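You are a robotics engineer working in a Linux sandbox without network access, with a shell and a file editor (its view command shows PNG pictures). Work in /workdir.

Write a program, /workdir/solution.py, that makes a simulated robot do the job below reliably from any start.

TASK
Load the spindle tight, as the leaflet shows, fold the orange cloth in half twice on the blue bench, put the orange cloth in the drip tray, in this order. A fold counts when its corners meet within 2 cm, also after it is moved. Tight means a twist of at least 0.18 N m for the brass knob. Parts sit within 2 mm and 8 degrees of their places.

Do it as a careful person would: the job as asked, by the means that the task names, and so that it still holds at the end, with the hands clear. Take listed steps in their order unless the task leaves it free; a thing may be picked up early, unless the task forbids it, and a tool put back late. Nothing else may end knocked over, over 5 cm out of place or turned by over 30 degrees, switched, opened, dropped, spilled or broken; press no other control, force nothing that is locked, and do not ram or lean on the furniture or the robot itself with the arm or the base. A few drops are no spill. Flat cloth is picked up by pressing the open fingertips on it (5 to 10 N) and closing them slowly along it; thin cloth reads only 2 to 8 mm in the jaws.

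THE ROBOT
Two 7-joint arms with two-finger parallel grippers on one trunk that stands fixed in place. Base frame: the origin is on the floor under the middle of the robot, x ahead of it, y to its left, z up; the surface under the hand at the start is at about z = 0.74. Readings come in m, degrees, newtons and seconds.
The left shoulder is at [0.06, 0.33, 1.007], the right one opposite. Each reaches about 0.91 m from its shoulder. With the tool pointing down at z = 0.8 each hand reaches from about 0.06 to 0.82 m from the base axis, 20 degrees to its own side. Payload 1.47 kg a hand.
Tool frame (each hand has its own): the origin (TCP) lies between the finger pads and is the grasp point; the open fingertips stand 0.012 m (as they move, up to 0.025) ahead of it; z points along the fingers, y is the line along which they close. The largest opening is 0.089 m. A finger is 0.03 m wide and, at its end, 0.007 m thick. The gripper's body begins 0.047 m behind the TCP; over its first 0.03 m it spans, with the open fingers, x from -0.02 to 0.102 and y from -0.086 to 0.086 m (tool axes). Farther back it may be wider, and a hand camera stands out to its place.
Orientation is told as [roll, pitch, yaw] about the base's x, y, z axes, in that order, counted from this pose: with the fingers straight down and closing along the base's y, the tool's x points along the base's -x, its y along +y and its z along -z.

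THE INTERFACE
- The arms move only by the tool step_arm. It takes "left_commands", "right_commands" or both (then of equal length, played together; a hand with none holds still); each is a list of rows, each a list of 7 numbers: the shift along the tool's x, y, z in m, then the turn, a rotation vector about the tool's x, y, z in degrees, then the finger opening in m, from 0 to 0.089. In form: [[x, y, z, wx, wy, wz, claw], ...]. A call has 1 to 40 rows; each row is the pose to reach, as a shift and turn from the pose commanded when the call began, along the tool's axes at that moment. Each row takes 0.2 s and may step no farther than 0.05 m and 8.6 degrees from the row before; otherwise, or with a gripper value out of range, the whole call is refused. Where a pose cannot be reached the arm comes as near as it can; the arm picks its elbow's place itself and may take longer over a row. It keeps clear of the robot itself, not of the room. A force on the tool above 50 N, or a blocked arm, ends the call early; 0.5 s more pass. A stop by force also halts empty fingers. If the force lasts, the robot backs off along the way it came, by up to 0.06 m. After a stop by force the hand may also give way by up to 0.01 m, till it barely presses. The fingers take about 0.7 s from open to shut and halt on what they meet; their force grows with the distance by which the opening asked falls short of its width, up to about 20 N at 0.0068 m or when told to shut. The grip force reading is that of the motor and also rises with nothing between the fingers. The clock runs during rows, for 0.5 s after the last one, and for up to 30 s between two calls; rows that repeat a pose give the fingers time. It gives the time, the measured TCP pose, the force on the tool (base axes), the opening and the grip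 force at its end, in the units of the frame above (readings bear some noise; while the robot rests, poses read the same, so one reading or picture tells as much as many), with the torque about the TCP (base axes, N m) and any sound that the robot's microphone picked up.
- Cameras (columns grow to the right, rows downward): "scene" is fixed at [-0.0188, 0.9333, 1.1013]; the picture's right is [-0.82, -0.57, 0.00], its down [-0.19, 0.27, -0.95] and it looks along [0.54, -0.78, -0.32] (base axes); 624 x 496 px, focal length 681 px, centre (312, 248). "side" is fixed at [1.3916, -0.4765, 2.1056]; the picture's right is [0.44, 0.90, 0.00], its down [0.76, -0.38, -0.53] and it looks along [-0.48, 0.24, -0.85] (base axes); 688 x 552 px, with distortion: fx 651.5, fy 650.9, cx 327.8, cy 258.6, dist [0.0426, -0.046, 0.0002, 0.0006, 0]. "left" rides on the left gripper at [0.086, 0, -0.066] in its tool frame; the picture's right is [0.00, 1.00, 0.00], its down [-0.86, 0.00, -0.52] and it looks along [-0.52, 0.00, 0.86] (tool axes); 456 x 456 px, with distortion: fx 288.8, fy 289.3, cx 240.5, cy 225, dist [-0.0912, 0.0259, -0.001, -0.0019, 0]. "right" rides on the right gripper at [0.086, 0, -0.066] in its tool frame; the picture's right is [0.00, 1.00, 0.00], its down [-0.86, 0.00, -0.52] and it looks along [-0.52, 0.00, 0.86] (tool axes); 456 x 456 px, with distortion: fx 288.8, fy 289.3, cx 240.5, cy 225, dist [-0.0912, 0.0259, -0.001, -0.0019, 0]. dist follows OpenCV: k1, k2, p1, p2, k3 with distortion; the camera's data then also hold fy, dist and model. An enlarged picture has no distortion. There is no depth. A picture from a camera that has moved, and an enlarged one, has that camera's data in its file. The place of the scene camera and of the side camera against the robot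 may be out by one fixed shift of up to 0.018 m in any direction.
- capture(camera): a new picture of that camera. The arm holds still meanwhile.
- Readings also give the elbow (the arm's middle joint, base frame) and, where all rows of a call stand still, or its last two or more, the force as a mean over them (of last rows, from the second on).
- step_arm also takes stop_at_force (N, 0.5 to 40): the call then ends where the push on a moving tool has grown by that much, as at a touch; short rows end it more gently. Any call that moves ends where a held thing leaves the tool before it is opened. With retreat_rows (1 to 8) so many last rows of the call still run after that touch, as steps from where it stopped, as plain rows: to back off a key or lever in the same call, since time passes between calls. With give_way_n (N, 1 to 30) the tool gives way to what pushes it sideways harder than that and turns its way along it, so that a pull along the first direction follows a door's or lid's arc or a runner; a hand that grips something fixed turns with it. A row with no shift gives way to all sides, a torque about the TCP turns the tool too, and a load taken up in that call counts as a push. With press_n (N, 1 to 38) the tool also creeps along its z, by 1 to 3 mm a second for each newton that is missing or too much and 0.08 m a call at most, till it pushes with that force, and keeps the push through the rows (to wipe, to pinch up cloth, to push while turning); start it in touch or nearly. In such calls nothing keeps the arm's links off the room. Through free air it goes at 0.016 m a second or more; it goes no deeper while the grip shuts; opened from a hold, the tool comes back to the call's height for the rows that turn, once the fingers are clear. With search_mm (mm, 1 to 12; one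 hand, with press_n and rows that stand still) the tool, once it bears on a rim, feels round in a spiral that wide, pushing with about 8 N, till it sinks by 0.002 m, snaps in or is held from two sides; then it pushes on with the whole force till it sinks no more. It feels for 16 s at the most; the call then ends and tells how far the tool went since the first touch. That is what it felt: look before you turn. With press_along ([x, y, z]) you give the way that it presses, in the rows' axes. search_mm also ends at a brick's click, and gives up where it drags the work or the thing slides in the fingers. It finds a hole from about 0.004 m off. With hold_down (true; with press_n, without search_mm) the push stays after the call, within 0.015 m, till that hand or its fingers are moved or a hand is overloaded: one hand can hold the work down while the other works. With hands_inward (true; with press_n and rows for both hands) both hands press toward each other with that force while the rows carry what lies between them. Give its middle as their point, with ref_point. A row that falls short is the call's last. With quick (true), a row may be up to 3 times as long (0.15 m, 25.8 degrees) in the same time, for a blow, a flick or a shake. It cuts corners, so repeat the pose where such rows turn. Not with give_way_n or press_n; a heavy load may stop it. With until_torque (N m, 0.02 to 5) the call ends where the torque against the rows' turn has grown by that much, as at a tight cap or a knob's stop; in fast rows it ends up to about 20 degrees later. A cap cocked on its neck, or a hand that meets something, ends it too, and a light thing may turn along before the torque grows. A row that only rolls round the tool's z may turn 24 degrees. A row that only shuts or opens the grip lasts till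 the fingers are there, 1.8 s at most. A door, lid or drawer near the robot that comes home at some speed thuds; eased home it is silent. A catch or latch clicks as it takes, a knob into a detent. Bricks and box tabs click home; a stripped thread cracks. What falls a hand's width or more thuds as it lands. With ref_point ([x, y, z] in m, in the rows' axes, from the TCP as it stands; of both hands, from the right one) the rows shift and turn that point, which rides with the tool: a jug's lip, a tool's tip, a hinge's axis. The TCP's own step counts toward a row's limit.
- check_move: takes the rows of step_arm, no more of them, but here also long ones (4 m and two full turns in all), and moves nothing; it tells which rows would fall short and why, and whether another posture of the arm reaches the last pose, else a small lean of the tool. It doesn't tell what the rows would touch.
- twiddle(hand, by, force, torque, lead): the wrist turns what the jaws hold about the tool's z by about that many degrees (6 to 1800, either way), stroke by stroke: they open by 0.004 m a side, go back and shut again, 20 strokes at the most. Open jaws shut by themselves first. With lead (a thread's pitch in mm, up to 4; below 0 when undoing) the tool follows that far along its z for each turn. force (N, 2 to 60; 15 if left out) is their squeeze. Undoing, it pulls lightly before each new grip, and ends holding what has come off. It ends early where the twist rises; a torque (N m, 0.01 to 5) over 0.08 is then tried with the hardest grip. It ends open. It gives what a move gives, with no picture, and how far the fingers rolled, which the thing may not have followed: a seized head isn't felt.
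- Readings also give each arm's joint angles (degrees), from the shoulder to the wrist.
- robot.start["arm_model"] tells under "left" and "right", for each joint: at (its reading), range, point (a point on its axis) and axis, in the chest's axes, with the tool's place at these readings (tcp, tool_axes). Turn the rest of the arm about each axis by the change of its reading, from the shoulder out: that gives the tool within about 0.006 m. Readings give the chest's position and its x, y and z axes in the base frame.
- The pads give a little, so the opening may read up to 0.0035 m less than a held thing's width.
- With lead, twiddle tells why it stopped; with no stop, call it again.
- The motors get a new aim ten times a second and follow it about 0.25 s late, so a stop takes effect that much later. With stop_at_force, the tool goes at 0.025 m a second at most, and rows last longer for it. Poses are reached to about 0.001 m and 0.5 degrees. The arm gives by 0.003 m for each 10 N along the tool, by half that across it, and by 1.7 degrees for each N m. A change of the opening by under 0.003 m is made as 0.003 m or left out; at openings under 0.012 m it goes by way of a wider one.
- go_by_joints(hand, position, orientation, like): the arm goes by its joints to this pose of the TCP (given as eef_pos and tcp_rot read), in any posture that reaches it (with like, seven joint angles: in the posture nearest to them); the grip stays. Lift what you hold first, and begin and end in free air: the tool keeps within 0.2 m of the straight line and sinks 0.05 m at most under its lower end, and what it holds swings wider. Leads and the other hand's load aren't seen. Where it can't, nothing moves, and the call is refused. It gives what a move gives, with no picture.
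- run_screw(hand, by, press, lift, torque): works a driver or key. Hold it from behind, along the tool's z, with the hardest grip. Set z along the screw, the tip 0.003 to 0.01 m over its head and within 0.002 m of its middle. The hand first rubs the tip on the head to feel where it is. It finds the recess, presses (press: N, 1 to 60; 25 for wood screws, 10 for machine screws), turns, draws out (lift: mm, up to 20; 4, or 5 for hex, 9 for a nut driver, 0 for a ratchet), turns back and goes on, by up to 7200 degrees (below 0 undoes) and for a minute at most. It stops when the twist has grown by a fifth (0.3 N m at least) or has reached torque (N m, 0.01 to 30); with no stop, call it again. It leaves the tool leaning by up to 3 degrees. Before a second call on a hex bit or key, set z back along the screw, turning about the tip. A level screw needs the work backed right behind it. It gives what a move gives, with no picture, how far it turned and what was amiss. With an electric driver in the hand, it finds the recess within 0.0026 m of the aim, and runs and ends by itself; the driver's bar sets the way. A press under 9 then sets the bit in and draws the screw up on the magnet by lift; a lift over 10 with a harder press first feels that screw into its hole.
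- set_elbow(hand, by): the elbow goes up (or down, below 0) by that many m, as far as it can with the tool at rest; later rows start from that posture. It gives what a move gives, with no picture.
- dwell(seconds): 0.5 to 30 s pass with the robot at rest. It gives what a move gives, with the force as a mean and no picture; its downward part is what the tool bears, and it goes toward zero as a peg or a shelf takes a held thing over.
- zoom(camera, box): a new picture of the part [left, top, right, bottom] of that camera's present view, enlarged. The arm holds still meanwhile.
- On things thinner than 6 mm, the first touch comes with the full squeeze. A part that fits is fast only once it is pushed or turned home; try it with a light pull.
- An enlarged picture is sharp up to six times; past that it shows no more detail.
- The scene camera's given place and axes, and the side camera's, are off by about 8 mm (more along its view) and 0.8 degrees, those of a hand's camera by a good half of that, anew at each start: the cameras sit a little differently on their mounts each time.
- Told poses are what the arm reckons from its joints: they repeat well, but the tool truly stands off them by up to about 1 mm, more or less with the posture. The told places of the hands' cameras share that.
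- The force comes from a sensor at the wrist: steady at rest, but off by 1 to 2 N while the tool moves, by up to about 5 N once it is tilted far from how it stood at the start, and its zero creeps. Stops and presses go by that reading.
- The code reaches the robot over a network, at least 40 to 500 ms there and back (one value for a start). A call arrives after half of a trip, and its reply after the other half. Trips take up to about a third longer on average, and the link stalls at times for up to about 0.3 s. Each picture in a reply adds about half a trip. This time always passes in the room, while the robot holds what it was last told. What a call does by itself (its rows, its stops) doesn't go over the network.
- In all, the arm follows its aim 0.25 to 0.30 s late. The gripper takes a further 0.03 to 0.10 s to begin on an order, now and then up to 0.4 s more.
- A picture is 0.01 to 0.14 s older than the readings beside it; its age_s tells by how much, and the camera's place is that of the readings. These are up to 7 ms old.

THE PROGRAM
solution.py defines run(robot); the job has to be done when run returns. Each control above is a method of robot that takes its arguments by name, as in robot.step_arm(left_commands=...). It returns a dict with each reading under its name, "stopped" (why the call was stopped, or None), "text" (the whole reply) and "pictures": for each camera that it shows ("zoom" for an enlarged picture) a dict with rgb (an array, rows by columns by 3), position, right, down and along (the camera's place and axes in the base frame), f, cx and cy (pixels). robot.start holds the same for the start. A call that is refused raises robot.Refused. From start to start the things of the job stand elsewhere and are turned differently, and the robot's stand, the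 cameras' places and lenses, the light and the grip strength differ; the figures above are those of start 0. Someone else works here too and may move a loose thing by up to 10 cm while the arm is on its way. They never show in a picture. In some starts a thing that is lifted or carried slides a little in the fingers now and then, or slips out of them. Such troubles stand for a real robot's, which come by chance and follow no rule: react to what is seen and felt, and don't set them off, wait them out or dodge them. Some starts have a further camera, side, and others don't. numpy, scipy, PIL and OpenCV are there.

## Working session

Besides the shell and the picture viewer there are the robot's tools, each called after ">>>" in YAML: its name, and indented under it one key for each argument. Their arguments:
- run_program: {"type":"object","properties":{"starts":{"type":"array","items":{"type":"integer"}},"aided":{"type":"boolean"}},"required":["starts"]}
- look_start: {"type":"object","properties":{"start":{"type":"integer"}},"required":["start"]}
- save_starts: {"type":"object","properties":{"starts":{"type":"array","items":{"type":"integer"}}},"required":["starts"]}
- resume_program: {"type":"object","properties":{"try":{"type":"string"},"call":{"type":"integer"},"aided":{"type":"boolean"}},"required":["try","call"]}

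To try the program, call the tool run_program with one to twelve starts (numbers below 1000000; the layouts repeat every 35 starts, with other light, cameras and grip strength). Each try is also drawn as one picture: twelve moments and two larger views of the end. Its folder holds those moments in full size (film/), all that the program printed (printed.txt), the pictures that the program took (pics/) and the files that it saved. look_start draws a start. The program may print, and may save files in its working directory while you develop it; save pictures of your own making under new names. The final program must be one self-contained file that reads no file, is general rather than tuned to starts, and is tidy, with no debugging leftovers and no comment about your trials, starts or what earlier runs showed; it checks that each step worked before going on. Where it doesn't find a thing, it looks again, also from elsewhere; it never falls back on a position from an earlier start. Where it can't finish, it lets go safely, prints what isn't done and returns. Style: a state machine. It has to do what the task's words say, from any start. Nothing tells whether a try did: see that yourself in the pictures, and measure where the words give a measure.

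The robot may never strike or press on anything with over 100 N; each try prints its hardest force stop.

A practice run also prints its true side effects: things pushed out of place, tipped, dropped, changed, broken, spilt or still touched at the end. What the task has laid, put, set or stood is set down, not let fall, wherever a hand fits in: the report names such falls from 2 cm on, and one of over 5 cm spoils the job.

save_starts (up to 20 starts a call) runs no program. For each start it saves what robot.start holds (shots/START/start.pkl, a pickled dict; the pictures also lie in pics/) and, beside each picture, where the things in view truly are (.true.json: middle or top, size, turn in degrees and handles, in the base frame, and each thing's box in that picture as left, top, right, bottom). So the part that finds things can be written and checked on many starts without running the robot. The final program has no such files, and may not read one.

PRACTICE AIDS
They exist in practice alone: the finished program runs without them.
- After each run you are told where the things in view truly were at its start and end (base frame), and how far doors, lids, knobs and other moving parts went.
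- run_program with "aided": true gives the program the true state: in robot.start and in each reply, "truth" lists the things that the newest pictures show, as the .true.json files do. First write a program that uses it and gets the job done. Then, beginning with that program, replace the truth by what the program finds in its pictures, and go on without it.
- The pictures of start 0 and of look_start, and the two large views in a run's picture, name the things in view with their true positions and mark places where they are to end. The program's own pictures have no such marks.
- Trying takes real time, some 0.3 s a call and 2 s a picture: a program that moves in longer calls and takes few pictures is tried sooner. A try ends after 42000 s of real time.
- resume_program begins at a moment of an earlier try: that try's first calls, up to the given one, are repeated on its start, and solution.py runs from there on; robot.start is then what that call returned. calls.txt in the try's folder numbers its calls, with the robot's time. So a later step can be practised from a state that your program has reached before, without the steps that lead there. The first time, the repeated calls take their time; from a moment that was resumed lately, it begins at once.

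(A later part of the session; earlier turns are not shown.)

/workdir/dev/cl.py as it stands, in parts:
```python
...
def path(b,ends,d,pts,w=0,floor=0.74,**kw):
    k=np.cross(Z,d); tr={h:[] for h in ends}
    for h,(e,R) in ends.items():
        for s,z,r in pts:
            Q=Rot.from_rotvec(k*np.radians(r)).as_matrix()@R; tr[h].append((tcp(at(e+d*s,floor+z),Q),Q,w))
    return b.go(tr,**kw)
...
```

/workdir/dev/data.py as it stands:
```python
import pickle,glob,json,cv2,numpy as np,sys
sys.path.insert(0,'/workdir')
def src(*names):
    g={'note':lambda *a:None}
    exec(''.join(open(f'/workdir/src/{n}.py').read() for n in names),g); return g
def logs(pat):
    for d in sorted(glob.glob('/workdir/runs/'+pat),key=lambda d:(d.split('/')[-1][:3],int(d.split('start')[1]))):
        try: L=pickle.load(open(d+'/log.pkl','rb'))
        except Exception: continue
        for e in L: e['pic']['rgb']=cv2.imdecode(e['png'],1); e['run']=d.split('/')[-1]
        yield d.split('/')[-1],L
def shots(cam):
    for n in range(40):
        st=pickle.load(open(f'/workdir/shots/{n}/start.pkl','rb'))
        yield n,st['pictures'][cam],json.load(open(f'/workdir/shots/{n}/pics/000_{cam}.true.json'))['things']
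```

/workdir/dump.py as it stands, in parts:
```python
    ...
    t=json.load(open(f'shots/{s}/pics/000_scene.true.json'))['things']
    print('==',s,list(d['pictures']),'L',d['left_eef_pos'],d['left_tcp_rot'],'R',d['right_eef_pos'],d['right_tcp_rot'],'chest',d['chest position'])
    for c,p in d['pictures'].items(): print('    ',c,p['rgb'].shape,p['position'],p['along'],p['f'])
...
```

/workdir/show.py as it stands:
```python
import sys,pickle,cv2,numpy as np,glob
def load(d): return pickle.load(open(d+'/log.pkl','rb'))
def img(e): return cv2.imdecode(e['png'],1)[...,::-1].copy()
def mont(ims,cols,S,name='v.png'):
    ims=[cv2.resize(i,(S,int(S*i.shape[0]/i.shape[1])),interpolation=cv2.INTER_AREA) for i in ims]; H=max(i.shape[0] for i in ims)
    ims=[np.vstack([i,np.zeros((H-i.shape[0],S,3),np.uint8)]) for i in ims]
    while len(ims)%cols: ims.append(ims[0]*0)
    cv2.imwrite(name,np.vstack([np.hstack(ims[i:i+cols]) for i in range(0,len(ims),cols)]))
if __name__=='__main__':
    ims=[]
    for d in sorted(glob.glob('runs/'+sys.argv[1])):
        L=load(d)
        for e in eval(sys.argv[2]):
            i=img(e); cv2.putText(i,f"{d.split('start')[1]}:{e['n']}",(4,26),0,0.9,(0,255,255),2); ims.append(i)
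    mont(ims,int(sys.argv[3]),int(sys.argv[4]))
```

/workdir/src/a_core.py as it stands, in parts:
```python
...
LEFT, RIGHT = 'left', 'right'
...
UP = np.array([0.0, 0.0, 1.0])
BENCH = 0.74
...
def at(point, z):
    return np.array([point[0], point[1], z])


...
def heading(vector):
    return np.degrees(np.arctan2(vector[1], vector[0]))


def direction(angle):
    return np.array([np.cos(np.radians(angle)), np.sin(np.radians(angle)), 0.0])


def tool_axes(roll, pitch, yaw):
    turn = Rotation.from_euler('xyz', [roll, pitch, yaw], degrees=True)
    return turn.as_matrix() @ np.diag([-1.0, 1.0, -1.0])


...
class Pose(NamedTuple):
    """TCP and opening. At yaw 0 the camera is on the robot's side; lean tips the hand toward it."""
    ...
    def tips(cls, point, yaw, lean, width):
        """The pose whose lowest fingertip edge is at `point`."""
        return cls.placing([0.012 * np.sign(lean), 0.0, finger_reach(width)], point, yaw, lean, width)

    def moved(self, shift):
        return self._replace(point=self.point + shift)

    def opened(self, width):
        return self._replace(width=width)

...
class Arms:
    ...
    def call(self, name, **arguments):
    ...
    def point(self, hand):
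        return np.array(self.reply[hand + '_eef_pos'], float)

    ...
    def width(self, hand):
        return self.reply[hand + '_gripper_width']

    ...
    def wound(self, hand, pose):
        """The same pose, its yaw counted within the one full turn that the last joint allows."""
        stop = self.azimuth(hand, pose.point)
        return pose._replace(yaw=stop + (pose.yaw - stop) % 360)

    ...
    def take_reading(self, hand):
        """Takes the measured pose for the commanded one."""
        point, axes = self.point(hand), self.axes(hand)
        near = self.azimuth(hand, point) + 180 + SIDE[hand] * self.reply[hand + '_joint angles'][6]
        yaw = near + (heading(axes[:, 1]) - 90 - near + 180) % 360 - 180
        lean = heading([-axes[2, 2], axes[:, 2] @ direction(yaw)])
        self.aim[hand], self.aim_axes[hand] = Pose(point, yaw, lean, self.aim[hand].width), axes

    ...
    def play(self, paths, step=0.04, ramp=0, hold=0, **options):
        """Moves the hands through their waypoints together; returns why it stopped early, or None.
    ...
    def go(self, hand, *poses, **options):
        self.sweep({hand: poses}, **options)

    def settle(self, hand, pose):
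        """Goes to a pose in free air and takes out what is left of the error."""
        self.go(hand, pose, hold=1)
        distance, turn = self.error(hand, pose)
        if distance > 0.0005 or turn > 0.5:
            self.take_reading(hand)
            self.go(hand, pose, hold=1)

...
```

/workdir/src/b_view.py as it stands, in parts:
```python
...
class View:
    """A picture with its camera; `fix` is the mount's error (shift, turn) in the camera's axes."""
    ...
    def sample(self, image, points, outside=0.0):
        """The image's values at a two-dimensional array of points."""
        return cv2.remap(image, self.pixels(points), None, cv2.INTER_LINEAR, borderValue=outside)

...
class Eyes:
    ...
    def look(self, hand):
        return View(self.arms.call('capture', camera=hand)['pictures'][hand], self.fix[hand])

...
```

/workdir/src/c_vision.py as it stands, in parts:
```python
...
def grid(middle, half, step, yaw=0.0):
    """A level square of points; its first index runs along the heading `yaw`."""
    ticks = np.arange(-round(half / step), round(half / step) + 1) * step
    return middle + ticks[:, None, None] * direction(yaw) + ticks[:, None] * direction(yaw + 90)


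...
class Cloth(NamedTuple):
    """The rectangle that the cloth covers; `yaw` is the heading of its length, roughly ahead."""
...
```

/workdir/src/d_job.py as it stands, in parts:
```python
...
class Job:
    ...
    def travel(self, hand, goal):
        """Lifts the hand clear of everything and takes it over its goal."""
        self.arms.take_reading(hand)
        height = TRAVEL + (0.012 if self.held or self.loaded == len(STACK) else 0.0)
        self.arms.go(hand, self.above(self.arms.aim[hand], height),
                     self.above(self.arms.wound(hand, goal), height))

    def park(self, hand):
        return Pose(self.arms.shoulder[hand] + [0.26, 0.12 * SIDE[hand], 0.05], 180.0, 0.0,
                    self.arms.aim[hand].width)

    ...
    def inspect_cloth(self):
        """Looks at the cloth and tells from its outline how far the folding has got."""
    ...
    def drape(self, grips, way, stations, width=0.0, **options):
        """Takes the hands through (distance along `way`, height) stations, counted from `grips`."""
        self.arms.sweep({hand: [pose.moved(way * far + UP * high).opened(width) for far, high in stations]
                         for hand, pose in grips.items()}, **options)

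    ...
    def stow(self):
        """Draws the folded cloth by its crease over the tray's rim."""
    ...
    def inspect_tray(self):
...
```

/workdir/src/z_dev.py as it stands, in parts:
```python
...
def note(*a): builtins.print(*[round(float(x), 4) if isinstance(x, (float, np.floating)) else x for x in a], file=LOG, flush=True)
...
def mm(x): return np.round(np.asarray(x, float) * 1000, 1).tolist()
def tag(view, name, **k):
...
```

>>> run_program:
  starts: [21,0,27,4]
  aided: true

```text
start 21: the program ran to its end; ended at 307 s after 116 calls; force stops 0; side effects: none; picture: runs/042_start21/film.png
truly, at the start (base frame, m): dipping spindle middle [0.578, 0.078, 0.795], turned -85.0 degrees; white spacer middle [0.424, 0.077, 0.747], turned -66.0 degrees; large stator middle [0.587, 0.183, 0.75], turned -30.0 degrees; white spacer middle [0.549, 0.334, 0.747], turned 18.0 degrees; medium stator middle [0.496, 0.217, 0.748], turned -167.0 degrees; white spacer middle [0.561, 0.242, 0.747], turned 39.0 degrees; small stator middle [0.384, 0.285, 0.747], turned -23.0 degrees; brass knob middle [0.391, 0.225, 0.751], turned -39.0 degrees; orange cloth middle [0.48, -0.182, 0.741], its own corners [[0.338, -0.031, 0.741], [0.325, -0.319, 0.741], [0.623, -0.333, 0.741], [0.632, -0.049, 0.741]], 100% lying open; blue bench top [0.65, -0.15, 0.74], turned -90.0 degrees; drip tray top [0.6, -0.472, 0.744], turned -106.0 degrees; leaflet middle [0.809, 0.112, 0.873], turned -97.0 degrees
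truly, at the end (base frame, m): dipping spindle middle [0.578, 0.078, 0.795], turned -85.0 degrees; white spacer middle [0.424, 0.077, 0.747], turned -66.0 degrees; large stator middle [0.587, 0.183, 0.75], turned -30.0 degrees; white spacer middle [0.549, 0.334, 0.747], turned 18.0 degrees; medium stator middle [0.496, 0.217, 0.748], turned -167.0 degrees; white spacer middle [0.561, 0.242, 0.747], turned 39.0 degrees; small stator middle [0.384, 0.285, 0.747], turned -23.0 degrees; brass knob middle [0.391, 0.225, 0.751], turned -39.0 degrees; orange cloth middle [0.599, -0.473, 0.748], its own corners [[0.684, -0.42, 0.748], [0.68, -0.419, 0.747], [0.683, -0.429, 0.745], [0.681, -0.424, 0.75]], 26% lying open; blue bench top [0.65, -0.15, 0.74], turned -90.0 degrees; drip tray top [0.6, -0.472, 0.744], turned -106.0 degrees; drip tray middle [0.6, -0.472, 0.75], turned -106.0 degrees

start 0: the program ran to its end; ended at 250 s after 115 calls; force stops 0; side effects: none; picture: runs/042_start0/film.png
truly, at the start (base frame, m): dipping spindle middle [0.558, 0.13, 0.795], turned -176.0 degrees; white spacer middle [0.641, 0.12, 0.747], turned -160.0 degrees; large stator middle [0.415, 0.253, 0.75], turned 59.0 degrees; white spacer middle [0.626, 0.206, 0.747], turned 55.0 degrees; medium stator middle [0.47, 0.134, 0.748], turned 82.0 degrees; white spacer middle [0.566, 0.404, 0.747], turned -103.0 degrees; small stator middle [0.426, 0.331, 0.747], turned -12.0 degrees; brass knob middle [0.355, 0.401, 0.751], turned -77.0 degrees; orange cloth middle [0.455, -0.135, 0.741], its own corners [[0.314, 0.017, 0.741], [0.299, -0.271, 0.741], [0.596, -0.287, 0.741], [0.608, -0.003, 0.741]], 100% lying open; blue bench top [0.6, -0.1, 0.74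], turned -90.0 degrees; drip tray top [0.495, -0.453, 0.744], turned -82.0 degrees; leaflet middle [0.816, 0.261, 0.873], turned -89.0 degrees; drip tray middle [0.495, -0.453, 0.75], turned -82.0 degrees
truly, at the end (base frame, m): dipping spindle middle [0.558, 0.13, 0.795], turned -176.0 degrees; white spacer middle [0.641, 0.12, 0.747], turned -160.0 degrees; large stator middle [0.415, 0.253, 0.75], turned 59.0 degrees; white spacer middle [0.626, 0.206, 0.747], turned 55.0 degrees; medium stator middle [0.47, 0.134, 0.748], turned 82.0 degrees; white spacer middle [0.566, 0.404, 0.747], turned -103.0 degrees; small stator middle [0.426, 0.331, 0.747], turned -12.0 degrees; brass knob middle [0.355, 0.401, 0.751], turned -77.0 degrees; orange cloth middle [0.49, -0.462, 0.747], its own corners [[0.546, -0.377, 0.748], [0.544, -0.378, 0.747], [0.548, -0.384, 0.745], [0.554, -0.399, 0.75]], 27% lying open; blue bench top [0.6, -0.1, 0.74], turned -90.0 degrees; drip tray top [0.495, -0.453, 0.744], turned -82.0 degrees; drip tray middle [0.495, -0.453, 0.75], turned -82.0 degrees

start 27: the program ran to its end; ended at 292 s after 116 calls; force stops 0; side effects: none; picture: runs/042_start27/film.png
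truly, at the start (base frame, m): dipping spindle middle [0.676, 0.163, 0.795], turned 7.0 degrees; white spacer middle [0.591, 0.142, 0.747], turned -60.0 degrees; large stator middle [0.395, 0.397, 0.75], turned 116.0 degrees; white spacer middle [0.487, 0.371, 0.747], turned 74.0 degrees; medium stator middle [0.407, 0.284, 0.748], turned -122.0 degrees; white spacer middle [0.391, 0.164, 0.747], turned -64.0 degrees; small stator middle [0.727, 0.354, 0.747], turned -7.0 degrees; brass knob middle [0.552, 0.256, 0.751], turned -96.0 degrees; orange cloth middle [0.469, -0.026, 0.741], its own corners [[0.315, 0.113, 0.741], [0.325, -0.175, 0.741], [0.623, -0.165, 0.741], [0.61, 0.118, 0.741]], 100% lying open; blue bench top [0.65, -0.05, 0.74], turned -90.0 degrees; drip tray top [0.472, -0.414, 0.744], turned -72.0 degrees; drip tray middle [0.472, -0.414, 0.75], turned -72.0 degrees
truly, at the end (base frame, m): dipping spindle middle [0.676, 0.163, 0.795], turned 7.0 degrees; white spacer middle [0.591, 0.142, 0.747], turned -60.0 degrees; large stator middle [0.395, 0.397, 0.75], turned 116.0 degrees; white spacer middle [0.487, 0.371, 0.747], turned 74.0 degrees; medium stator middle [0.407, 0.284, 0.748], turned -122.0 degrees; white spacer middle [0.391, 0.164, 0.747], turned -64.0 degrees; small stator middle [0.727, 0.354, 0.747], turned -7.0 degrees; brass knob middle [0.552, 0.256, 0.751], turned -96.0 degrees; orange cloth middle [0.47, -0.414, 0.748], its own corners [[0.518, -0.326, 0.748], [0.514, -0.327, 0.747], [0.519, -0.334, 0.745], [0.517, -0.331, 0.75]], 26% lying open; blue bench top [0.65, -0.05, 0.74], turned -90.0 degrees; drip tray top [0.472, -0.414, 0.744], turned -72.0 degrees; drip tray middle [0.472, -0.414, 0.75], turned -72.0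 degrees

start 4: the program ran to its end; ended at 313 s after 120 calls; force stops 0; side effects: none; picture: runs/042_start4/film.png
truly, at the start (base frame, m): dipping spindle middle [0.346, 0.17, 0.795], turned 110.0 degrees; white spacer middle [0.237, 0.098, 0.747], turned -141.0 degrees; large stator middle [0.476, 0.113, 0.75], turned -16.0 degrees; white spacer middle [0.404, 0.028, 0.747], turned -97.0 degrees; medium stator middle [0.463, 0.275, 0.748], turned -55.0 degrees; white spacer middle [0.546, 0.055, 0.747], turned -29.0 degrees; small stator middle [0.283, 0.263, 0.747], turned -148.0 degrees; brass knob middle [0.47, 0.214, 0.751], turned 57.0 degrees; orange cloth middle [0.379, -0.179, 0.741], its own corners [[0.224, -0.042, 0.741], [0.237, -0.33, 0.741], [0.535, -0.317, 0.741], [0.518, -0.033, 0.741]], 100% lying open; blue bench top [0.55, -0.15, 0.74], turned -90.0 degrees; drip tray top [0.429, -0.536, 0.744], turned -71.0 degrees; leaflet middle [0.738, 0.141, 0.873], turned -87.0 degrees; drip tray middle [0.429, -0.536, 0.75], turned -71.0 degrees
truly, at the end (base frame, m): dipping spindle middle [0.346, 0.17, 0.795], turned 110.0 degrees; white spacer middle [0.237, 0.098, 0.747], turned -141.0 degrees; large stator middle [0.476, 0.113, 0.75], turned -16.0 degrees; white spacer middle [0.404, 0.028, 0.747], turned -97.0 degrees; medium stator middle [0.463, 0.275, 0.748], turned -55.0 degrees; white spacer middle [0.546, 0.055, 0.747], turned -29.0 degrees; small stator middle [0.283, 0.263, 0.747], turned -148.0 degrees; brass knob middle [0.47, 0.214, 0.751], turned 57.0 degrees; orange cloth middle [0.449, -0.55, 0.749], its own corners [[0.493, -0.46, 0.749], [0.492, -0.461, 0.747], [0.51, -0.473, 0.745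], [0.505, -0.478, 0.75]], 27% lying open; blue bench top [0.55, -0.15, 0.74], turned -90.0 degrees; drip tray top [0.429, -0.536, 0.744], turned -71.0 degrees; drip tray middle [0.429, -0.536, 0.75], turned -71.0 degrees
```

```bash
cd /workdir; ./lc 042 400; python3 - <<'E'
import sys; sys.path.insert(0,'dev')
from data import *
ims=[]
for name,L in logs('042*'):
    row=[]
    for e in L:
        if e.get('tag') in ('under','under2'):
            im=e['pic']['rgb'][150:370,100:380,::-1].copy(); cv2.putText(im,f"{name[9:]} {e.get('w',0)*1000:.1f}",(4,20),0,0.6,(0,255,255),2); row.append(im)
    ims.append(np.hstack(row))
cv2.imwrite('v.png',np.vstack(ims))
E
```

```text
0: [.31, .31];[.43, .6];again;[.53, .65];again;[.48, .67];again;[.43, .48];yaw -7 [145.5, 148.3] near 12 far 14;[.43];yaw 7 [146.0, 147.0] near 17 far 23;in tray 0.0846;OK;
21: [.43, .24];[.43, .56];again;[.53, .56];again;[.48, .6];again;[.48, .48];yaw -6 [150.8, 154.8] near 10 far 15;[.48];yaw -15 [147.8, 146.2] near 7 far 11;in tray 0.0795;OK;
27: [.24, .24];[.36, .53];again;[.41, .55];again;[.41, .55];again;[.41, .55];yaw 0 [148.5, 151.5] near 9 far 13;[.53];yaw 16 [150.3, 150.5] near 6 far 9;in tray 0.0822;OK;
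4:   ! 11 LEFT;[.23, .23];[.36, .32];again;[.43, .43];again;[.36, .32];again;[.4, .49];yaw 3 [145.4, 151.7] near 13 far 31;[.43];yaw 11 [147.4, 157.3] near 9 far 22;in tray 0.1067;OK;
```

View /workdir/v.png

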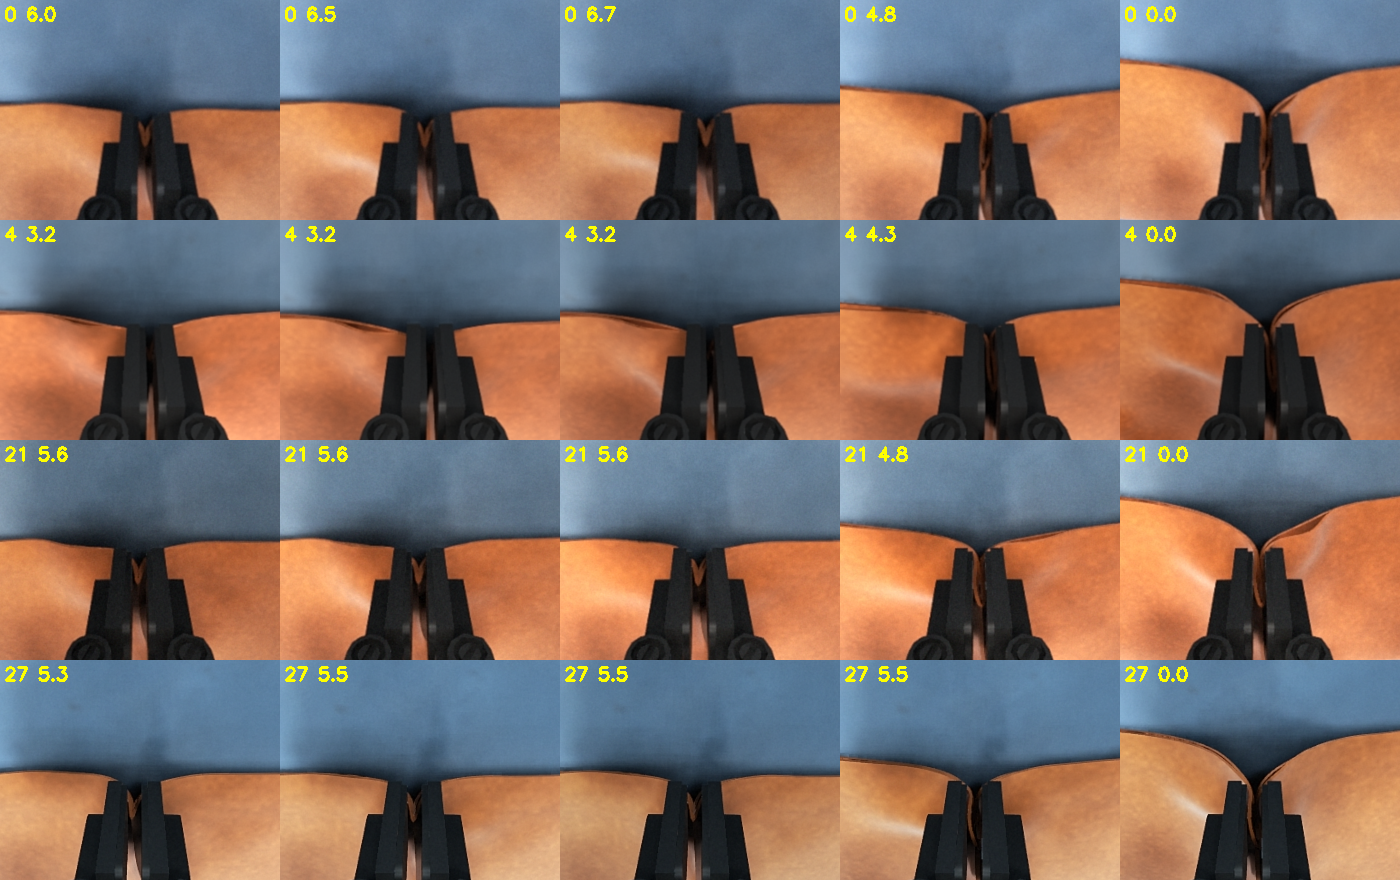

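```bash
cd /workdir && sed -n 252,257p runs/040_start21/calls.txt | cut -c1-200; ./lc 036 300 | head -1 | cut -c1-50; grep -A12 fold_again runs/036_start0/dbg.txt | cut -c1-200; cat > src/s_res.py <<'E'
def START(job):
    arms = job.arms; job.tight = True; job.loaded = 7; job.folds = 1
    for h in (LEFT, RIGHT): arms.aim[h] = arms.aim[h].opened(0.0)
    grips = {h: arms.aim[h].moved(-UP * 0.003) for h in (LEFT, RIGHT)}; note([arms.width(h) for h in grips], grips)
    cloth = Cloth(np.array([0.462, -0.185, BENCH]), -7.0, 0.1495, 0.3); way = -cloth.left; shift = 0
    arms.play({h: [arms.aim[h].moved(UP * 0.018)] for h in grips}, step=0.018, hold=1); tag(job.eyes.look(RIGHT), 'under', w=arms.width(RIGHT))
    arms.play({h: [arms.aim[h].moved(UP * 0.02)] for h in grips}, step=0.018, hold=1); tag(job.eyes.look(RIGHT), 'under2')
    job.drape(grips, way, [(0.0, 0.157)], step=0.02)
    job.drape(grips, way, [(-0.14, 0.157)], step=0.02, hold=3)
    job.drape(grips, way, [(-0.12, 0.132), (-0.066, 0.117), (-0.006, 0.057), (0.035, 0.012)], step=0.012)
    job.drape(grips, way, [(0.035, 0.012)], width=0.022, hold=1)
    job.drape(grips, way, [(0.065, 0.022), (0.075, 0.15)], width=0.022, step=0.015)
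    job.travel(RIGHT, job.park(RIGHT)); job.cloth = cloth._replace(middle=cloth.middle + way * (shift - 0.025)); job.folds = 2
    if job.inspect_cloth().__name__ == 'stow': job.stow(); job.inspect_tray()
E
./bld a_core b_view c_vision d_job z_dev s_res
```

```text
252 584.6 s step_arm
253 587.0 s step_arm
254 594.5 s step_arm
255 597.9 s step_arm
256 600.5 s step_arm
257 602.6 s step_arm
0: seen 2 views 7 missing [] maxerr 8 ;calibration
[275] fold_again 509.0
plan ['left', 'right'] 0.0 6
pinch [0.0041, 0.0024]
PRINT fold_again: the fingers did not catch the cloth
[284] recover 531.3
[289] inspect_cloth 542.1
cloth [ 0.456 -0.135] yaw -5 size [148.1, 292.7] own [[70, 148], [73, -144], [72, -145], [71, 139]] near 9 far 293
[291] fold_again 547.0
plan ['left', 'right'] 0.0 6
pinch [0.0041, 0.0024]
PRINT fold_again: the fingers did not catch the cloth
[300] recover 567.1
[305] inspect_cloth 577.6
cloth [ 0.455 -0.137] yaw -4 size [148.0, 296.2] own [[66, 152], [72, -145], [72, -145], [71, 138]] near 15 far 297
[307] fold_again 582.6
plan ['left', 'right'] 0.0 6
pinch [0.0041, 0.0043]
[321] inspect_cloth 622.4
cloth [ 0.452 -0.108] yaw -7 size [162.3, 171.3] own [[13, 100], [-1, 79], [82, 46], [67, 64]] near 26 far 89
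cloth [ 0.453 -0.109] yaw 0 size [159.0, 174.0] own [[24, 99], [8, 79], [86, 37], [73, 56]] near 26 far 89
cloth [ 0.45  -0.107] yaw -7 size [167.1, 168.4] own [[14, 100], [1, 78], [84, 46], [68, 64]] near 26 far 89
[327] stow 630.4
tray [ 0.492 -0.451] 7.5 err [-3.0, 1.7] 0
changed cm2 9.2848
pinch [0.0024]
PRINT stow: the fingers did not catch the cloth
[337] recover 651.8
```

>>> resume_program:
  try: "040_start21"
  call: 254
  aided: true

```text
start 21: the program ran to its end; ended at 615 s after 9 calls; force stops 0; side effects: none; picture: runs/043_start21/film.png
truly, at the start (base frame, m): dipping spindle middle [0.578, 0.078, 0.795], turned -85.0 degrees; white spacer middle [0.424, 0.077, 0.747], turned -66.0 degrees; large stator middle [0.587, 0.183, 0.75], turned -30.0 degrees; white spacer middle [0.549, 0.334, 0.747], turned 18.0 degrees; medium stator middle [0.496, 0.217, 0.748], turned -167.0 degrees; white spacer middle [0.561, 0.242, 0.747], turned 39.0 degrees; small stator middle [0.384, 0.285, 0.747], turned -23.0 degrees; brass knob middle [0.391, 0.225, 0.751], turned -39.0 degrees; orange cloth middle [0.48, -0.182, 0.741], its own corners [[0.338, -0.031, 0.741], [0.325, -0.319, 0.741], [0.623, -0.333, 0.741], [0.632, -0.049, 0.741]], 100% lying open; blue bench top [0.65, -0.15, 0.74], turned -90.0 degrees; drip tray top [0.6, -0.472, 0.744], turned -106.0 degrees; leaflet middle [0.809, 0.112, 0.873], turned -97.0 degrees
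truly, at the end (base frame, m): dipping spindle middle [0.582, 0.078, 0.795], turned -86.0 degrees; white spacer middle [0.582, 0.079, 0.755], turned -67.0 degrees; large stator middle [0.582, 0.078, 0.772], turned -31.0 degrees; white spacer middle [0.582, 0.078, 0.82], turned 16.0 degrees; medium stator middle [0.582, 0.078, 0.804], turned -168.0 degrees; white spacer middle [0.582, 0.078, 0.789], turned 37.0 degrees; small stator middle [0.582, 0.079, 0.834], turned -26.0 degrees; brass knob middle [0.582, 0.078, 0.853], turned -100.0 degrees; orange cloth middle [0.454, -0.154, 0.746], its own corners [[0.483, -0.077, 0.741], [0.481, -0.092, 0.741], [0.544, -0.107, 0.741], [0.534, -0.099, 0.741]], 28% lying open; blue bench top [0.65, -0.15, 0.74], turned -90.0 degrees; drip tray top [0.6, -0.472, 0.744], turned -106.0 degrees; drip tray middle [0.6, -0.472, 0.75], turned -106.0 degrees
```

```bash
cd /workdir; cat runs/043_start21/dbg.txt | cut -c1-250; python3 show.py '043_*' 'L' 3 420
```

```text
[0.0036, 0.0024] {'left': Pose(point=array([ 0.4015, -0.1803,  0.7662]), yaw=np.float64(-6.756171036898962), lean=np.float64(18.201231540507287), width=0.0), 'right': Pose(point=array([ 0.5286, -0.1904,  0.7643]), yaw=np.float64(173.59999999999997), 
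(0.065, 0.022), (0.075, 0.15)], width=0.022, step=0.015)
  File "solution.py", line 1263, in drape
    self.arms.sweep({hand: [pose.moved(way * far + UP * high).opened(width) for far, high in stations]
                     for hand, pose in grips.items()}, **options)
  File "solution.py", line 284, in sweep
    raise Trouble(f'the {hand} arm fell short')
<run_path>.Trouble: the left arm fell short
seats [] spot errs [0.0, 0.0] time 615.2 pics 2
```

View /workdir/v.png

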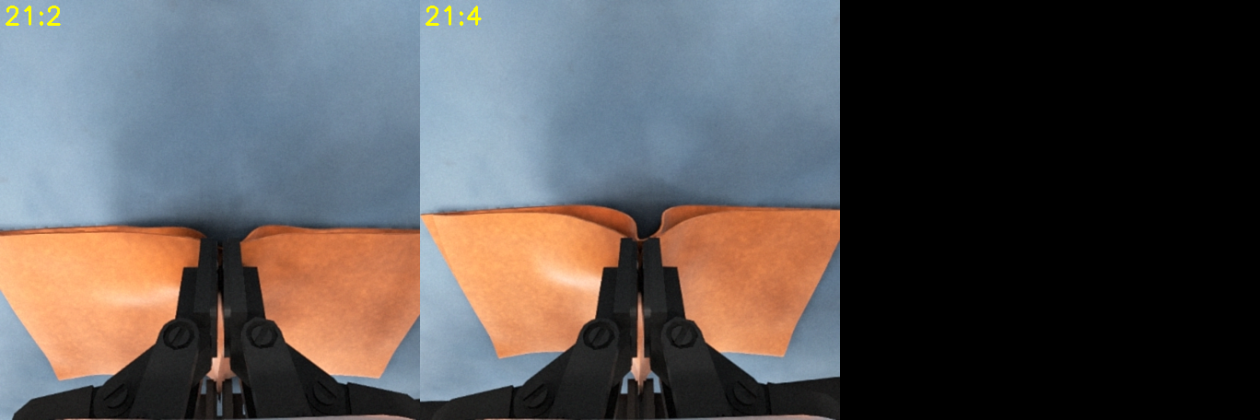

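```bash
cd /workdir && tail -3 runs/043_start21/trace.txt | cut -c1-200; cat > src/s_res.py <<'E'
def START(job):
    arms = job.arms; job.tight = True; job.loaded = 7; job.folds = 1; H = (LEFT, RIGHT)
    for h in H: arms.aim[h] = arms.aim[h].opened(0.0)
    base = {h: arms.aim[h].moved(-UP * 0.003).opened(0.04) for h in H}; ahead, left = direction(-7), direction(83)
    def reopen(P, press=9):
        arms.play({h: [arms.aim[h].opened(p.width)] for h, p in P.items()}, ramp=8, hold=2, press_n=press)
        for h in P: arms.take_reading(h)
        arms.play({h: [arms.aim[h].moved(UP * 0.02)] for h in P})
    def close(P, press=9, ramp=12, to=0.0):
        for h, p in P.items(): arms.settle(h, p.moved(UP * 0.012))
        arms.play({h: [arms.aim[h]] for h in P}, hold=6, press_n=press)
        if arms.play({h: [arms.aim[h].opened(to)] for h in P}, ramp=ramp, hold=2, press_n=press): arms.play({h: [arms.aim[h].opened(to)] for h in P}, hold=2)
    reopen(base); F = base[RIGHT]
    for name in NAMES_:
        P = {RIGHT: F}; k = {}
        if name[0] == 'p': k['press'] = int(name[1:])
        if name[0] == 'r': k['ramp'] = int(name[1:])
        if name[0] == 'i': P = {RIGHT: F.moved(-ahead * (int(name[1:]) - 10) / 1000)}
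        if name[0] == 'l': P = {RIGHT: F.moved(left * int(name[1:]) / 1000)}
        if name[0] == 'w': P = {RIGHT: F.opened(int(name[1:]) / 1000)}
        if name[0] == 't': P = {RIGHT: F._replace(lean=float(name[1:]))}
        if name[0] == 'g':
            close({RIGHT: F.opened(int(name[1:]) / 1000)}, ramp=4, to=int(name[1:]) / 1000 - 0.012); arms.take_reading(RIGHT); arms.go(RIGHT, arms.aim[RIGHT].moved(UP * 0.02)); tag(job.eyes.look(RIGHT), 'ridge')
        if name[0] == 'n':
            close({LEFT: base[LEFT]}); arms.take_reading(LEFT); arms.go(LEFT, arms.aim[LEFT].moved(UP * int(name[1:]) / 1000)); tag(job.eyes.look(RIGHT), 'ridge')
        close(P, **k); note(name, mm(arms.width(RIGHT)), mm(arms.point(RIGHT)[2] - BENCH))
        if arms.width(RIGHT) > 0.003:
            arms.play({RIGHT: [arms.aim[RIGHT].moved(UP * 0.03)]}, step=0.018, hold=1); tag(job.eyes.look(RIGHT), 'under'); return
        reopen(P)
        if name[0] == 'n': arms.go(LEFT, base[LEFT].opened(0.0).moved(UP * 0.004)); arms.play({LEFT: [arms.aim[LEFT]]}, hold=4, press_n=9); reopen({LEFT: base[LEFT]})
NAMES_ = 'p9 p5 r4 r30 l-4 l4 i16 t-5 t5 w30 w47 g70 n20 w56'.split()
E
./bld a_core b_view c_vision d_job z_dev s_res
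```

```text
8 611.8 step_arm r 2  [0.5224, -0.2256, 0.772] [0.1, 0.0, 173.5] [-0.6, 0.4, 0.4] 0.0216 0.0 [-16, 22, 28, 127, -19, 34, 33] 
9 615.2 step_arm l 12  [0.3922, -0.2522, 0.906] [0.6, -17.7, -6.8] [2.1, 0.7, -1.4] 0.0216 0.1 [52, 37, 18, 79, -31, 60, -106] 
9 615.2 step_arm r 12  [0.5177, -0.2651, 0.9097] [0.1, 0.1, 173.5] [-0.4, 0.4, 0.1] 0.0216 0.0 [-24, 3, 32, 124, -2, 54, 16] 
```

>>> resume_program:
  try: "040_start21"
  call: 254
  aided: true

```text
start 21: the program ran to its end; ended at 684 s after 33 calls; force stops 0; side effects: dip cloth is still touched; picture: runs/044_start21/film.png
truly, at the start (base frame, m): dipping spindle middle [0.578, 0.078, 0.795], turned -85.0 degrees; white spacer middle [0.424, 0.077, 0.747], turned -66.0 degrees; large stator middle [0.587, 0.183, 0.75], turned -30.0 degrees; white spacer middle [0.549, 0.334, 0.747], turned 18.0 degrees; medium stator middle [0.496, 0.217, 0.748], turned -167.0 degrees; white spacer middle [0.561, 0.242, 0.747], turned 39.0 degrees; small stator middle [0.384, 0.285, 0.747], turned -23.0 degrees; brass knob middle [0.391, 0.225, 0.751], turned -39.0 degrees; orange cloth middle [0.48, -0.182, 0.741], its own corners [[0.338, -0.031, 0.741], [0.325, -0.319, 0.741], [0.623, -0.333, 0.741], [0.632, -0.049, 0.741]], 100% lying open; blue bench top [0.65, -0.15, 0.74], turned -90.0 degrees; drip tray top [0.6, -0.472, 0.744], turned -106.0 degrees; leaflet middle [0.809, 0.112, 0.873], turned -97.0 degrees
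truly, at the end (base frame, m): dipping spindle middle [0.582, 0.078, 0.795], turned -86.0 degrees; large stator middle [0.582, 0.078, 0.772], turned -31.0 degrees; white spacer middle [0.582, 0.078, 0.82], turned 16.0 degrees; medium stator middle [0.582, 0.078, 0.804], turned -168.0 degrees; white spacer middle [0.582, 0.078, 0.789], turned 37.0 degrees; small stator middle [0.582, 0.079, 0.834], turned -26.0 degrees; brass knob middle [0.582, 0.078, 0.853], turned -100.0 degrees; orange cloth middle [0.491, -0.183, 0.747], its own corners [[0.57, -0.058, 0.741], [0.56, -0.308, 0.741], [0.562, -0.306, 0.742], [0.574, -0.077, 0.743]], 45% lying open; blue bench top [0.65, -0.15, 0.74], turned -90.0 degrees; drip tray top [0.6, -0.472, 0.744], turned -106.0 degrees; drip tray middle [0.6, -0.472, 0.75], turned -106.0 degrees; leaflet middle [0.809, 0.112, 0.873], turned -97.0 degrees
```

```bash
cd /workdir; cat runs/044_start21/dbg.txt | cut -c1-150
```

```text
p9 2.4 27.4
p5 2.4 27.7
r4 2.9 27.3
  ! 24 stopped in row 28 (right hand): the held thing left the tool; the commanded pose is now the measured one
r30 2.4 27.5
l-4 10.8 27.7
seats [] spot errs [0.0, 0.0] time 682.7 pics 1
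```

```bash
cd /workdir; ls runs | tail -3; cat runs/044_start21/dbg.txt | cut -c1-150; python3 show.py '044_*' 'L' 1 456
```

```text
042_start4
043_start21
044_start21
p9 2.4 27.4
p5 2.4 27.7
r4 2.9 27.3
  ! 24 stopped in row 28 (right hand): the held thing left the tool; the commanded pose is now the measured one
r30 2.4 27.5
l-4 10.8 27.7
seats [] spot errs [0.0, 0.0] time 682.7 pics 1
```

View /workdir/v.png

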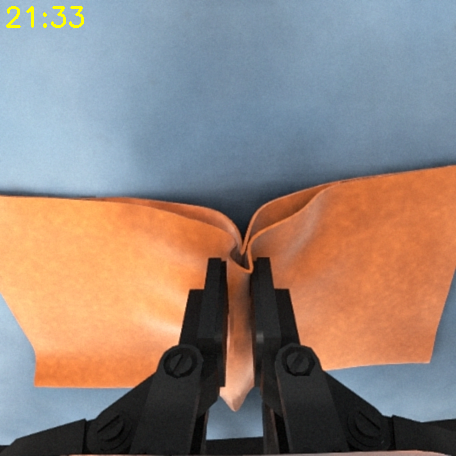

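```bash
cd /workdir && cat > dev/t17.py <<'E'
from t1 import *
ims=[]
for pat in ['036_start0','040_start21','039_start21','036_start3','039_start3','040_start27','040_start30','040_start16']:
  for name,L in logs(pat):
    E=[e for e in L if e['state']=='fold_again' and e['cam']=='right'][0]; v=View(E['pic'],E['fix']); r=E['read']
    A=tool_axes(*r['right_tcp_rot']); tip=np.array(r['right_eef_pos'])+A[:,2]*0.024; yaw=heading(A[:,1])-90+180
    P=grid(at(tip,BENCH+.002),0.07,0.0002,yaw)[250:500]; im=v.sample(E['pic']['rgb'],P)[::-1,::-1,::-1].copy()
    cv2.putText(im,name,(4,24),0,0.8,(0,255,255),2); ims.append(im)
cv2.imwrite('/workdir/v.png',np.vstack([np.hstack(ims[i:i+2]) for i in range(0,8,2)]))
E
python3 dev/t17.py
```

```text
(no output)
```

View /workdir/v.png

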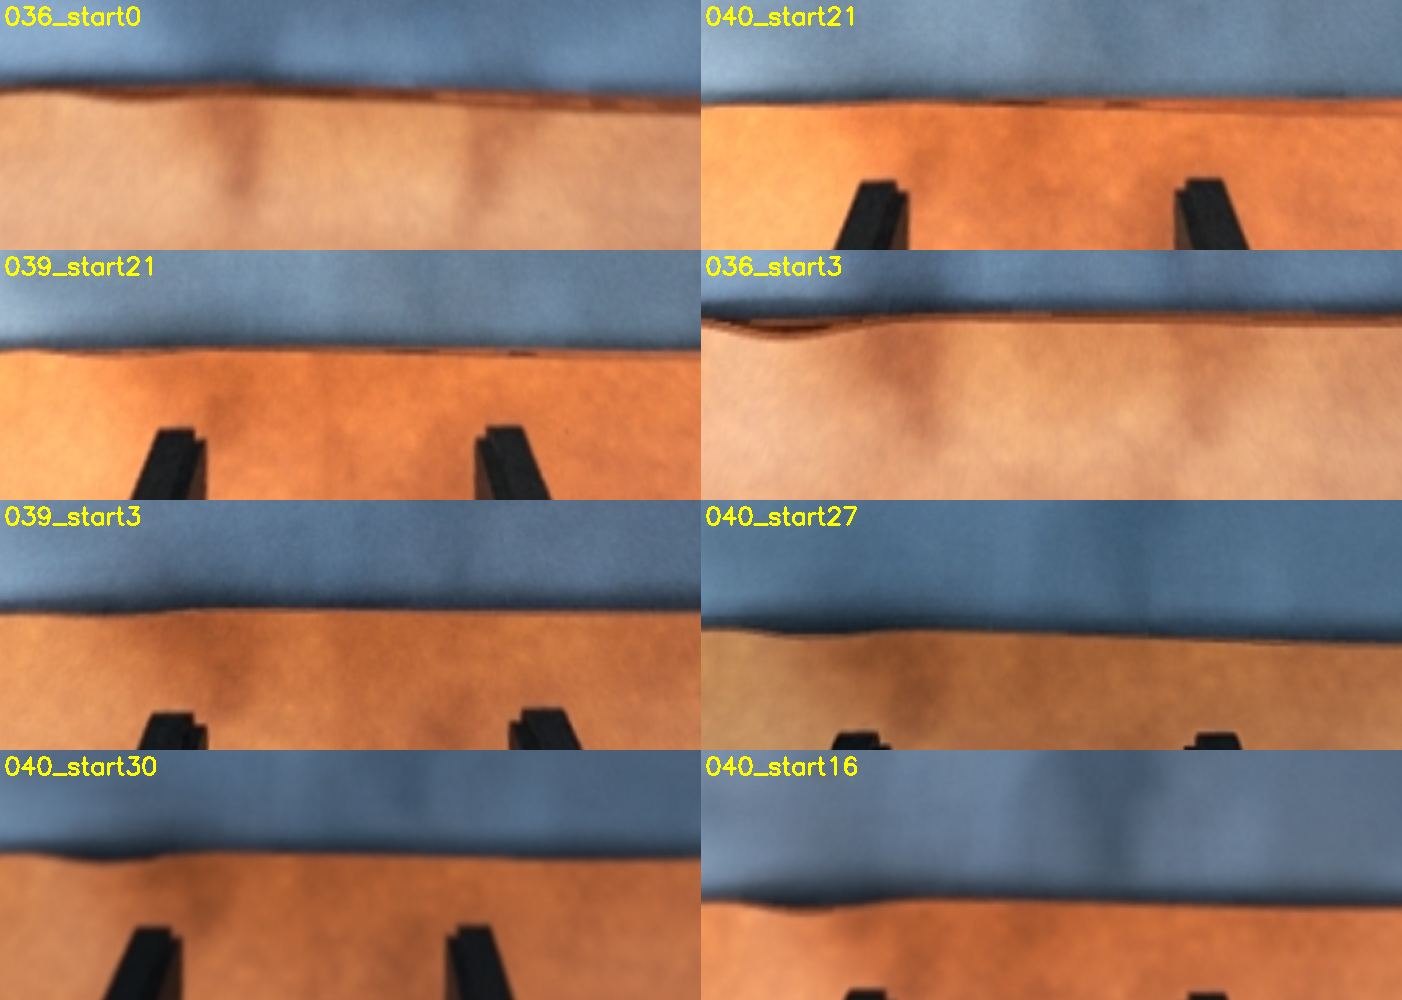

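```bash
cd /workdir && cat > src/s_res.py <<'E'
def true_strip(job):
    r = job.arms.call('capture', camera='scene'); T = [t for t in r['truth'] if t['name'] == 'orange cloth']
    if not T: T = [t for t in job.arms.call('capture', camera='right')['truth'] if t['name'] == 'orange cloth']
    return np.array(T[0]['own_corners'])
def START(job):
    arms = job.arms; job.tight = True; job.loaded = 7; job.folds = 1; H = (LEFT, RIGHT)
    for h in H: arms.aim[h] = arms.aim[h].opened(0.0)
    def reopen(P, press=9):
        arms.play({h: [arms.aim[h].opened(p.width)] for h, p in P.items()}, ramp=8, hold=2, press_n=press)
        for h in P: arms.take_reading(h)
        arms.play({h: [arms.aim[h].moved(UP * 0.02)] for h in P})
    def close(P, press=9, ramp=12, to=0.0):
        for h, p in P.items(): arms.settle(h, p.moved(UP * 0.012))
        arms.play({h: [arms.aim[h]] for h in P}, hold=6, press_n=press)
        if arms.play({h: [arms.aim[h].opened(to)] for h in P}, ramp=ramp, hold=2, press_n=press): arms.play({h: [arms.aim[h].opened(to)] for h in P}, hold=2)
    reopen({h: arms.aim[h].opened(0.04) for h in H})
    for name in NAMES_:
        C = true_strip(job); a, b = C[np.argsort(C[:, 1])[[0, 1]]].mean(0), C[np.argsort(C[:, 1])[[2, 3]]].mean(0); yaw = heading(b - a) - 90
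        ahead, left = direction(yaw), direction(yaw + 90); edge = at(C.mean(0), BENCH) + ahead * 0.007 + left * 0.002
        N = arms.wound(LEFT, Pose.tips(edge - ahead * 0.147, yaw, 18.0, 0.04)); F = arms.wound(RIGHT, Pose.tips(edge - ahead * 0.011, yaw + 180, 0.0, 0.04)); P = {LEFT: N, RIGHT: F}; x = int(name[1:]) / 1000
        if name[0] == 'i': P[RIGHT] = F.moved(-ahead * (x - 0.011))
        if name[0] == 'w': P[RIGHT] = F.opened(x)
        if name[0] == 'g':
            close({RIGHT: F.opened(x)}, ramp=4, to=x - 0.012); arms.take_reading(RIGHT); arms.go(RIGHT, arms.aim[RIGHT].moved(UP * 0.02)); tag(job.eyes.look(RIGHT), 'ridge')
        if name[0] == 'n':
            close({LEFT: N}); arms.take_reading(LEFT); arms.go(LEFT, arms.aim[LEFT].moved(UP * x)); tag(job.eyes.look(RIGHT), 'ridge'); close({RIGHT: F})
        else: close(P)
        note(name, mm([arms.width(h) for h in H]), mm(arms.point(RIGHT)[2] - BENCH), mm((C[2] + C[3] - C[0] - C[1]) @ ahead / 2))
        if 0.009 > arms.width(RIGHT) > 0.0033: break
        if name[0] == 'n': arms.go(LEFT, N.opened(0.0).moved(UP * 0.004)); arms.play({LEFT: [arms.aim[LEFT]]}, hold=4, press_n=9)
        reopen(P)
    for h in H: arms.take_reading(h)
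    grips = P; way = -left; job.drape(grips, way, [(0.0, 0.04)], step=0.02, hold=1); tag(job.eyes.look(RIGHT), 'under')
    job.drape(grips, way, [(0.0, 0.157)], step=0.02)
    job.drape(grips, way, [(-0.14, 0.157)], step=0.02, hold=3)
    job.drape(grips, way, [(-0.12, 0.132), (-0.066, 0.117), (-0.006, 0.057), (0.035, 0.012)], step=0.012)
    job.drape(grips, way, [(0.035, 0.012)], width=0.022, hold=1)
    job.drape(grips, way, [(0.065, 0.022), (0.075, 0.15)], width=0.022, step=0.015, hold=2)
    job.travel(RIGHT, job.park(RIGHT)); job.cloth = Cloth(edge - ahead * 0.075 + left * 0.025, yaw, .15, .15); job.folds = 2
    job.inspect_cloth()
NAMES_ = 'i11 n15 g70 i16 w48 w56'.split()
E
./bld a_core b_view c_vision d_job z_dev s_res
```

```text
(no output)
```

>>> resume_program:
  try: "040_start21"
  call: 254
  aided: true

```text
start 21: the program ran to its end; ended at 644 s after 19 calls; force stops 0; side effects: none; picture: runs/045_start21/film.png
truly, at the start (base frame, m): dipping spindle middle [0.578, 0.078, 0.795], turned -85.0 degrees; white spacer middle [0.424, 0.077, 0.747], turned -66.0 degrees; large stator middle [0.587, 0.183, 0.75], turned -30.0 degrees; white spacer middle [0.549, 0.334, 0.747], turned 18.0 degrees; medium stator middle [0.496, 0.217, 0.748], turned -167.0 degrees; white spacer middle [0.561, 0.242, 0.747], turned 39.0 degrees; small stator middle [0.384, 0.285, 0.747], turned -23.0 degrees; brass knob middle [0.391, 0.225, 0.751], turned -39.0 degrees; orange cloth middle [0.48, -0.182, 0.741], its own corners [[0.338, -0.031, 0.741], [0.325, -0.319, 0.741], [0.623, -0.333, 0.741], [0.632, -0.049, 0.741]], 100% lying open; blue bench top [0.65, -0.15, 0.74], turned -90.0 degrees; drip tray top [0.6, -0.472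, 0.744], turned -106.0 degrees; leaflet middle [0.809, 0.112, 0.873], turned -97.0 degrees
truly, at the end (base frame, m): dipping spindle middle [0.582, 0.078, 0.795], turned -86.0 degrees; large stator middle [0.582, 0.078, 0.772], turned -31.0 degrees; white spacer middle [0.582, 0.078, 0.82], turned 16.0 degrees; medium stator middle [0.582, 0.078, 0.804], turned -168.0 degrees; white spacer middle [0.582, 0.078, 0.789], turned 37.0 degrees; small stator middle [0.582, 0.079, 0.834], turned -26.0 degrees; brass knob middle [0.582, 0.078, 0.853], turned -100.0 degrees; orange cloth middle [0.45, -0.148, 0.746], its own corners [[0.477, -0.075, 0.741], [0.462, -0.101, 0.741], [0.537, -0.099, 0.741], [0.538, -0.095, 0.742]], 29% lying open; blue bench top [0.65, -0.15, 0.74], turned -90.0 degrees; drip tray top [0.6, -0.472, 0.744], turned -106.0 degrees; drip tray middle [0.6, -0.472, 0.75], turned -106.0 degrees
```

```bash
cd /workdir; cat runs/045_start21/dbg.txt | cut -c1-190; python3 show.py '045_*' '[e for e in L if e.get("tag")]' 4 330
```

```text
i11 [3.6, 4.0] 27.3 0.8
[17] inspect_cloth 637.8
cloth [ 0.452 -0.153] yaw -2 size [167.6, 163.2] own [[22, 79], [8, 52], [83, 57], [84, 61]] near 30 far 76
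seats [] spot errs [0.0, 0.0] time 643.0 pics 3
```

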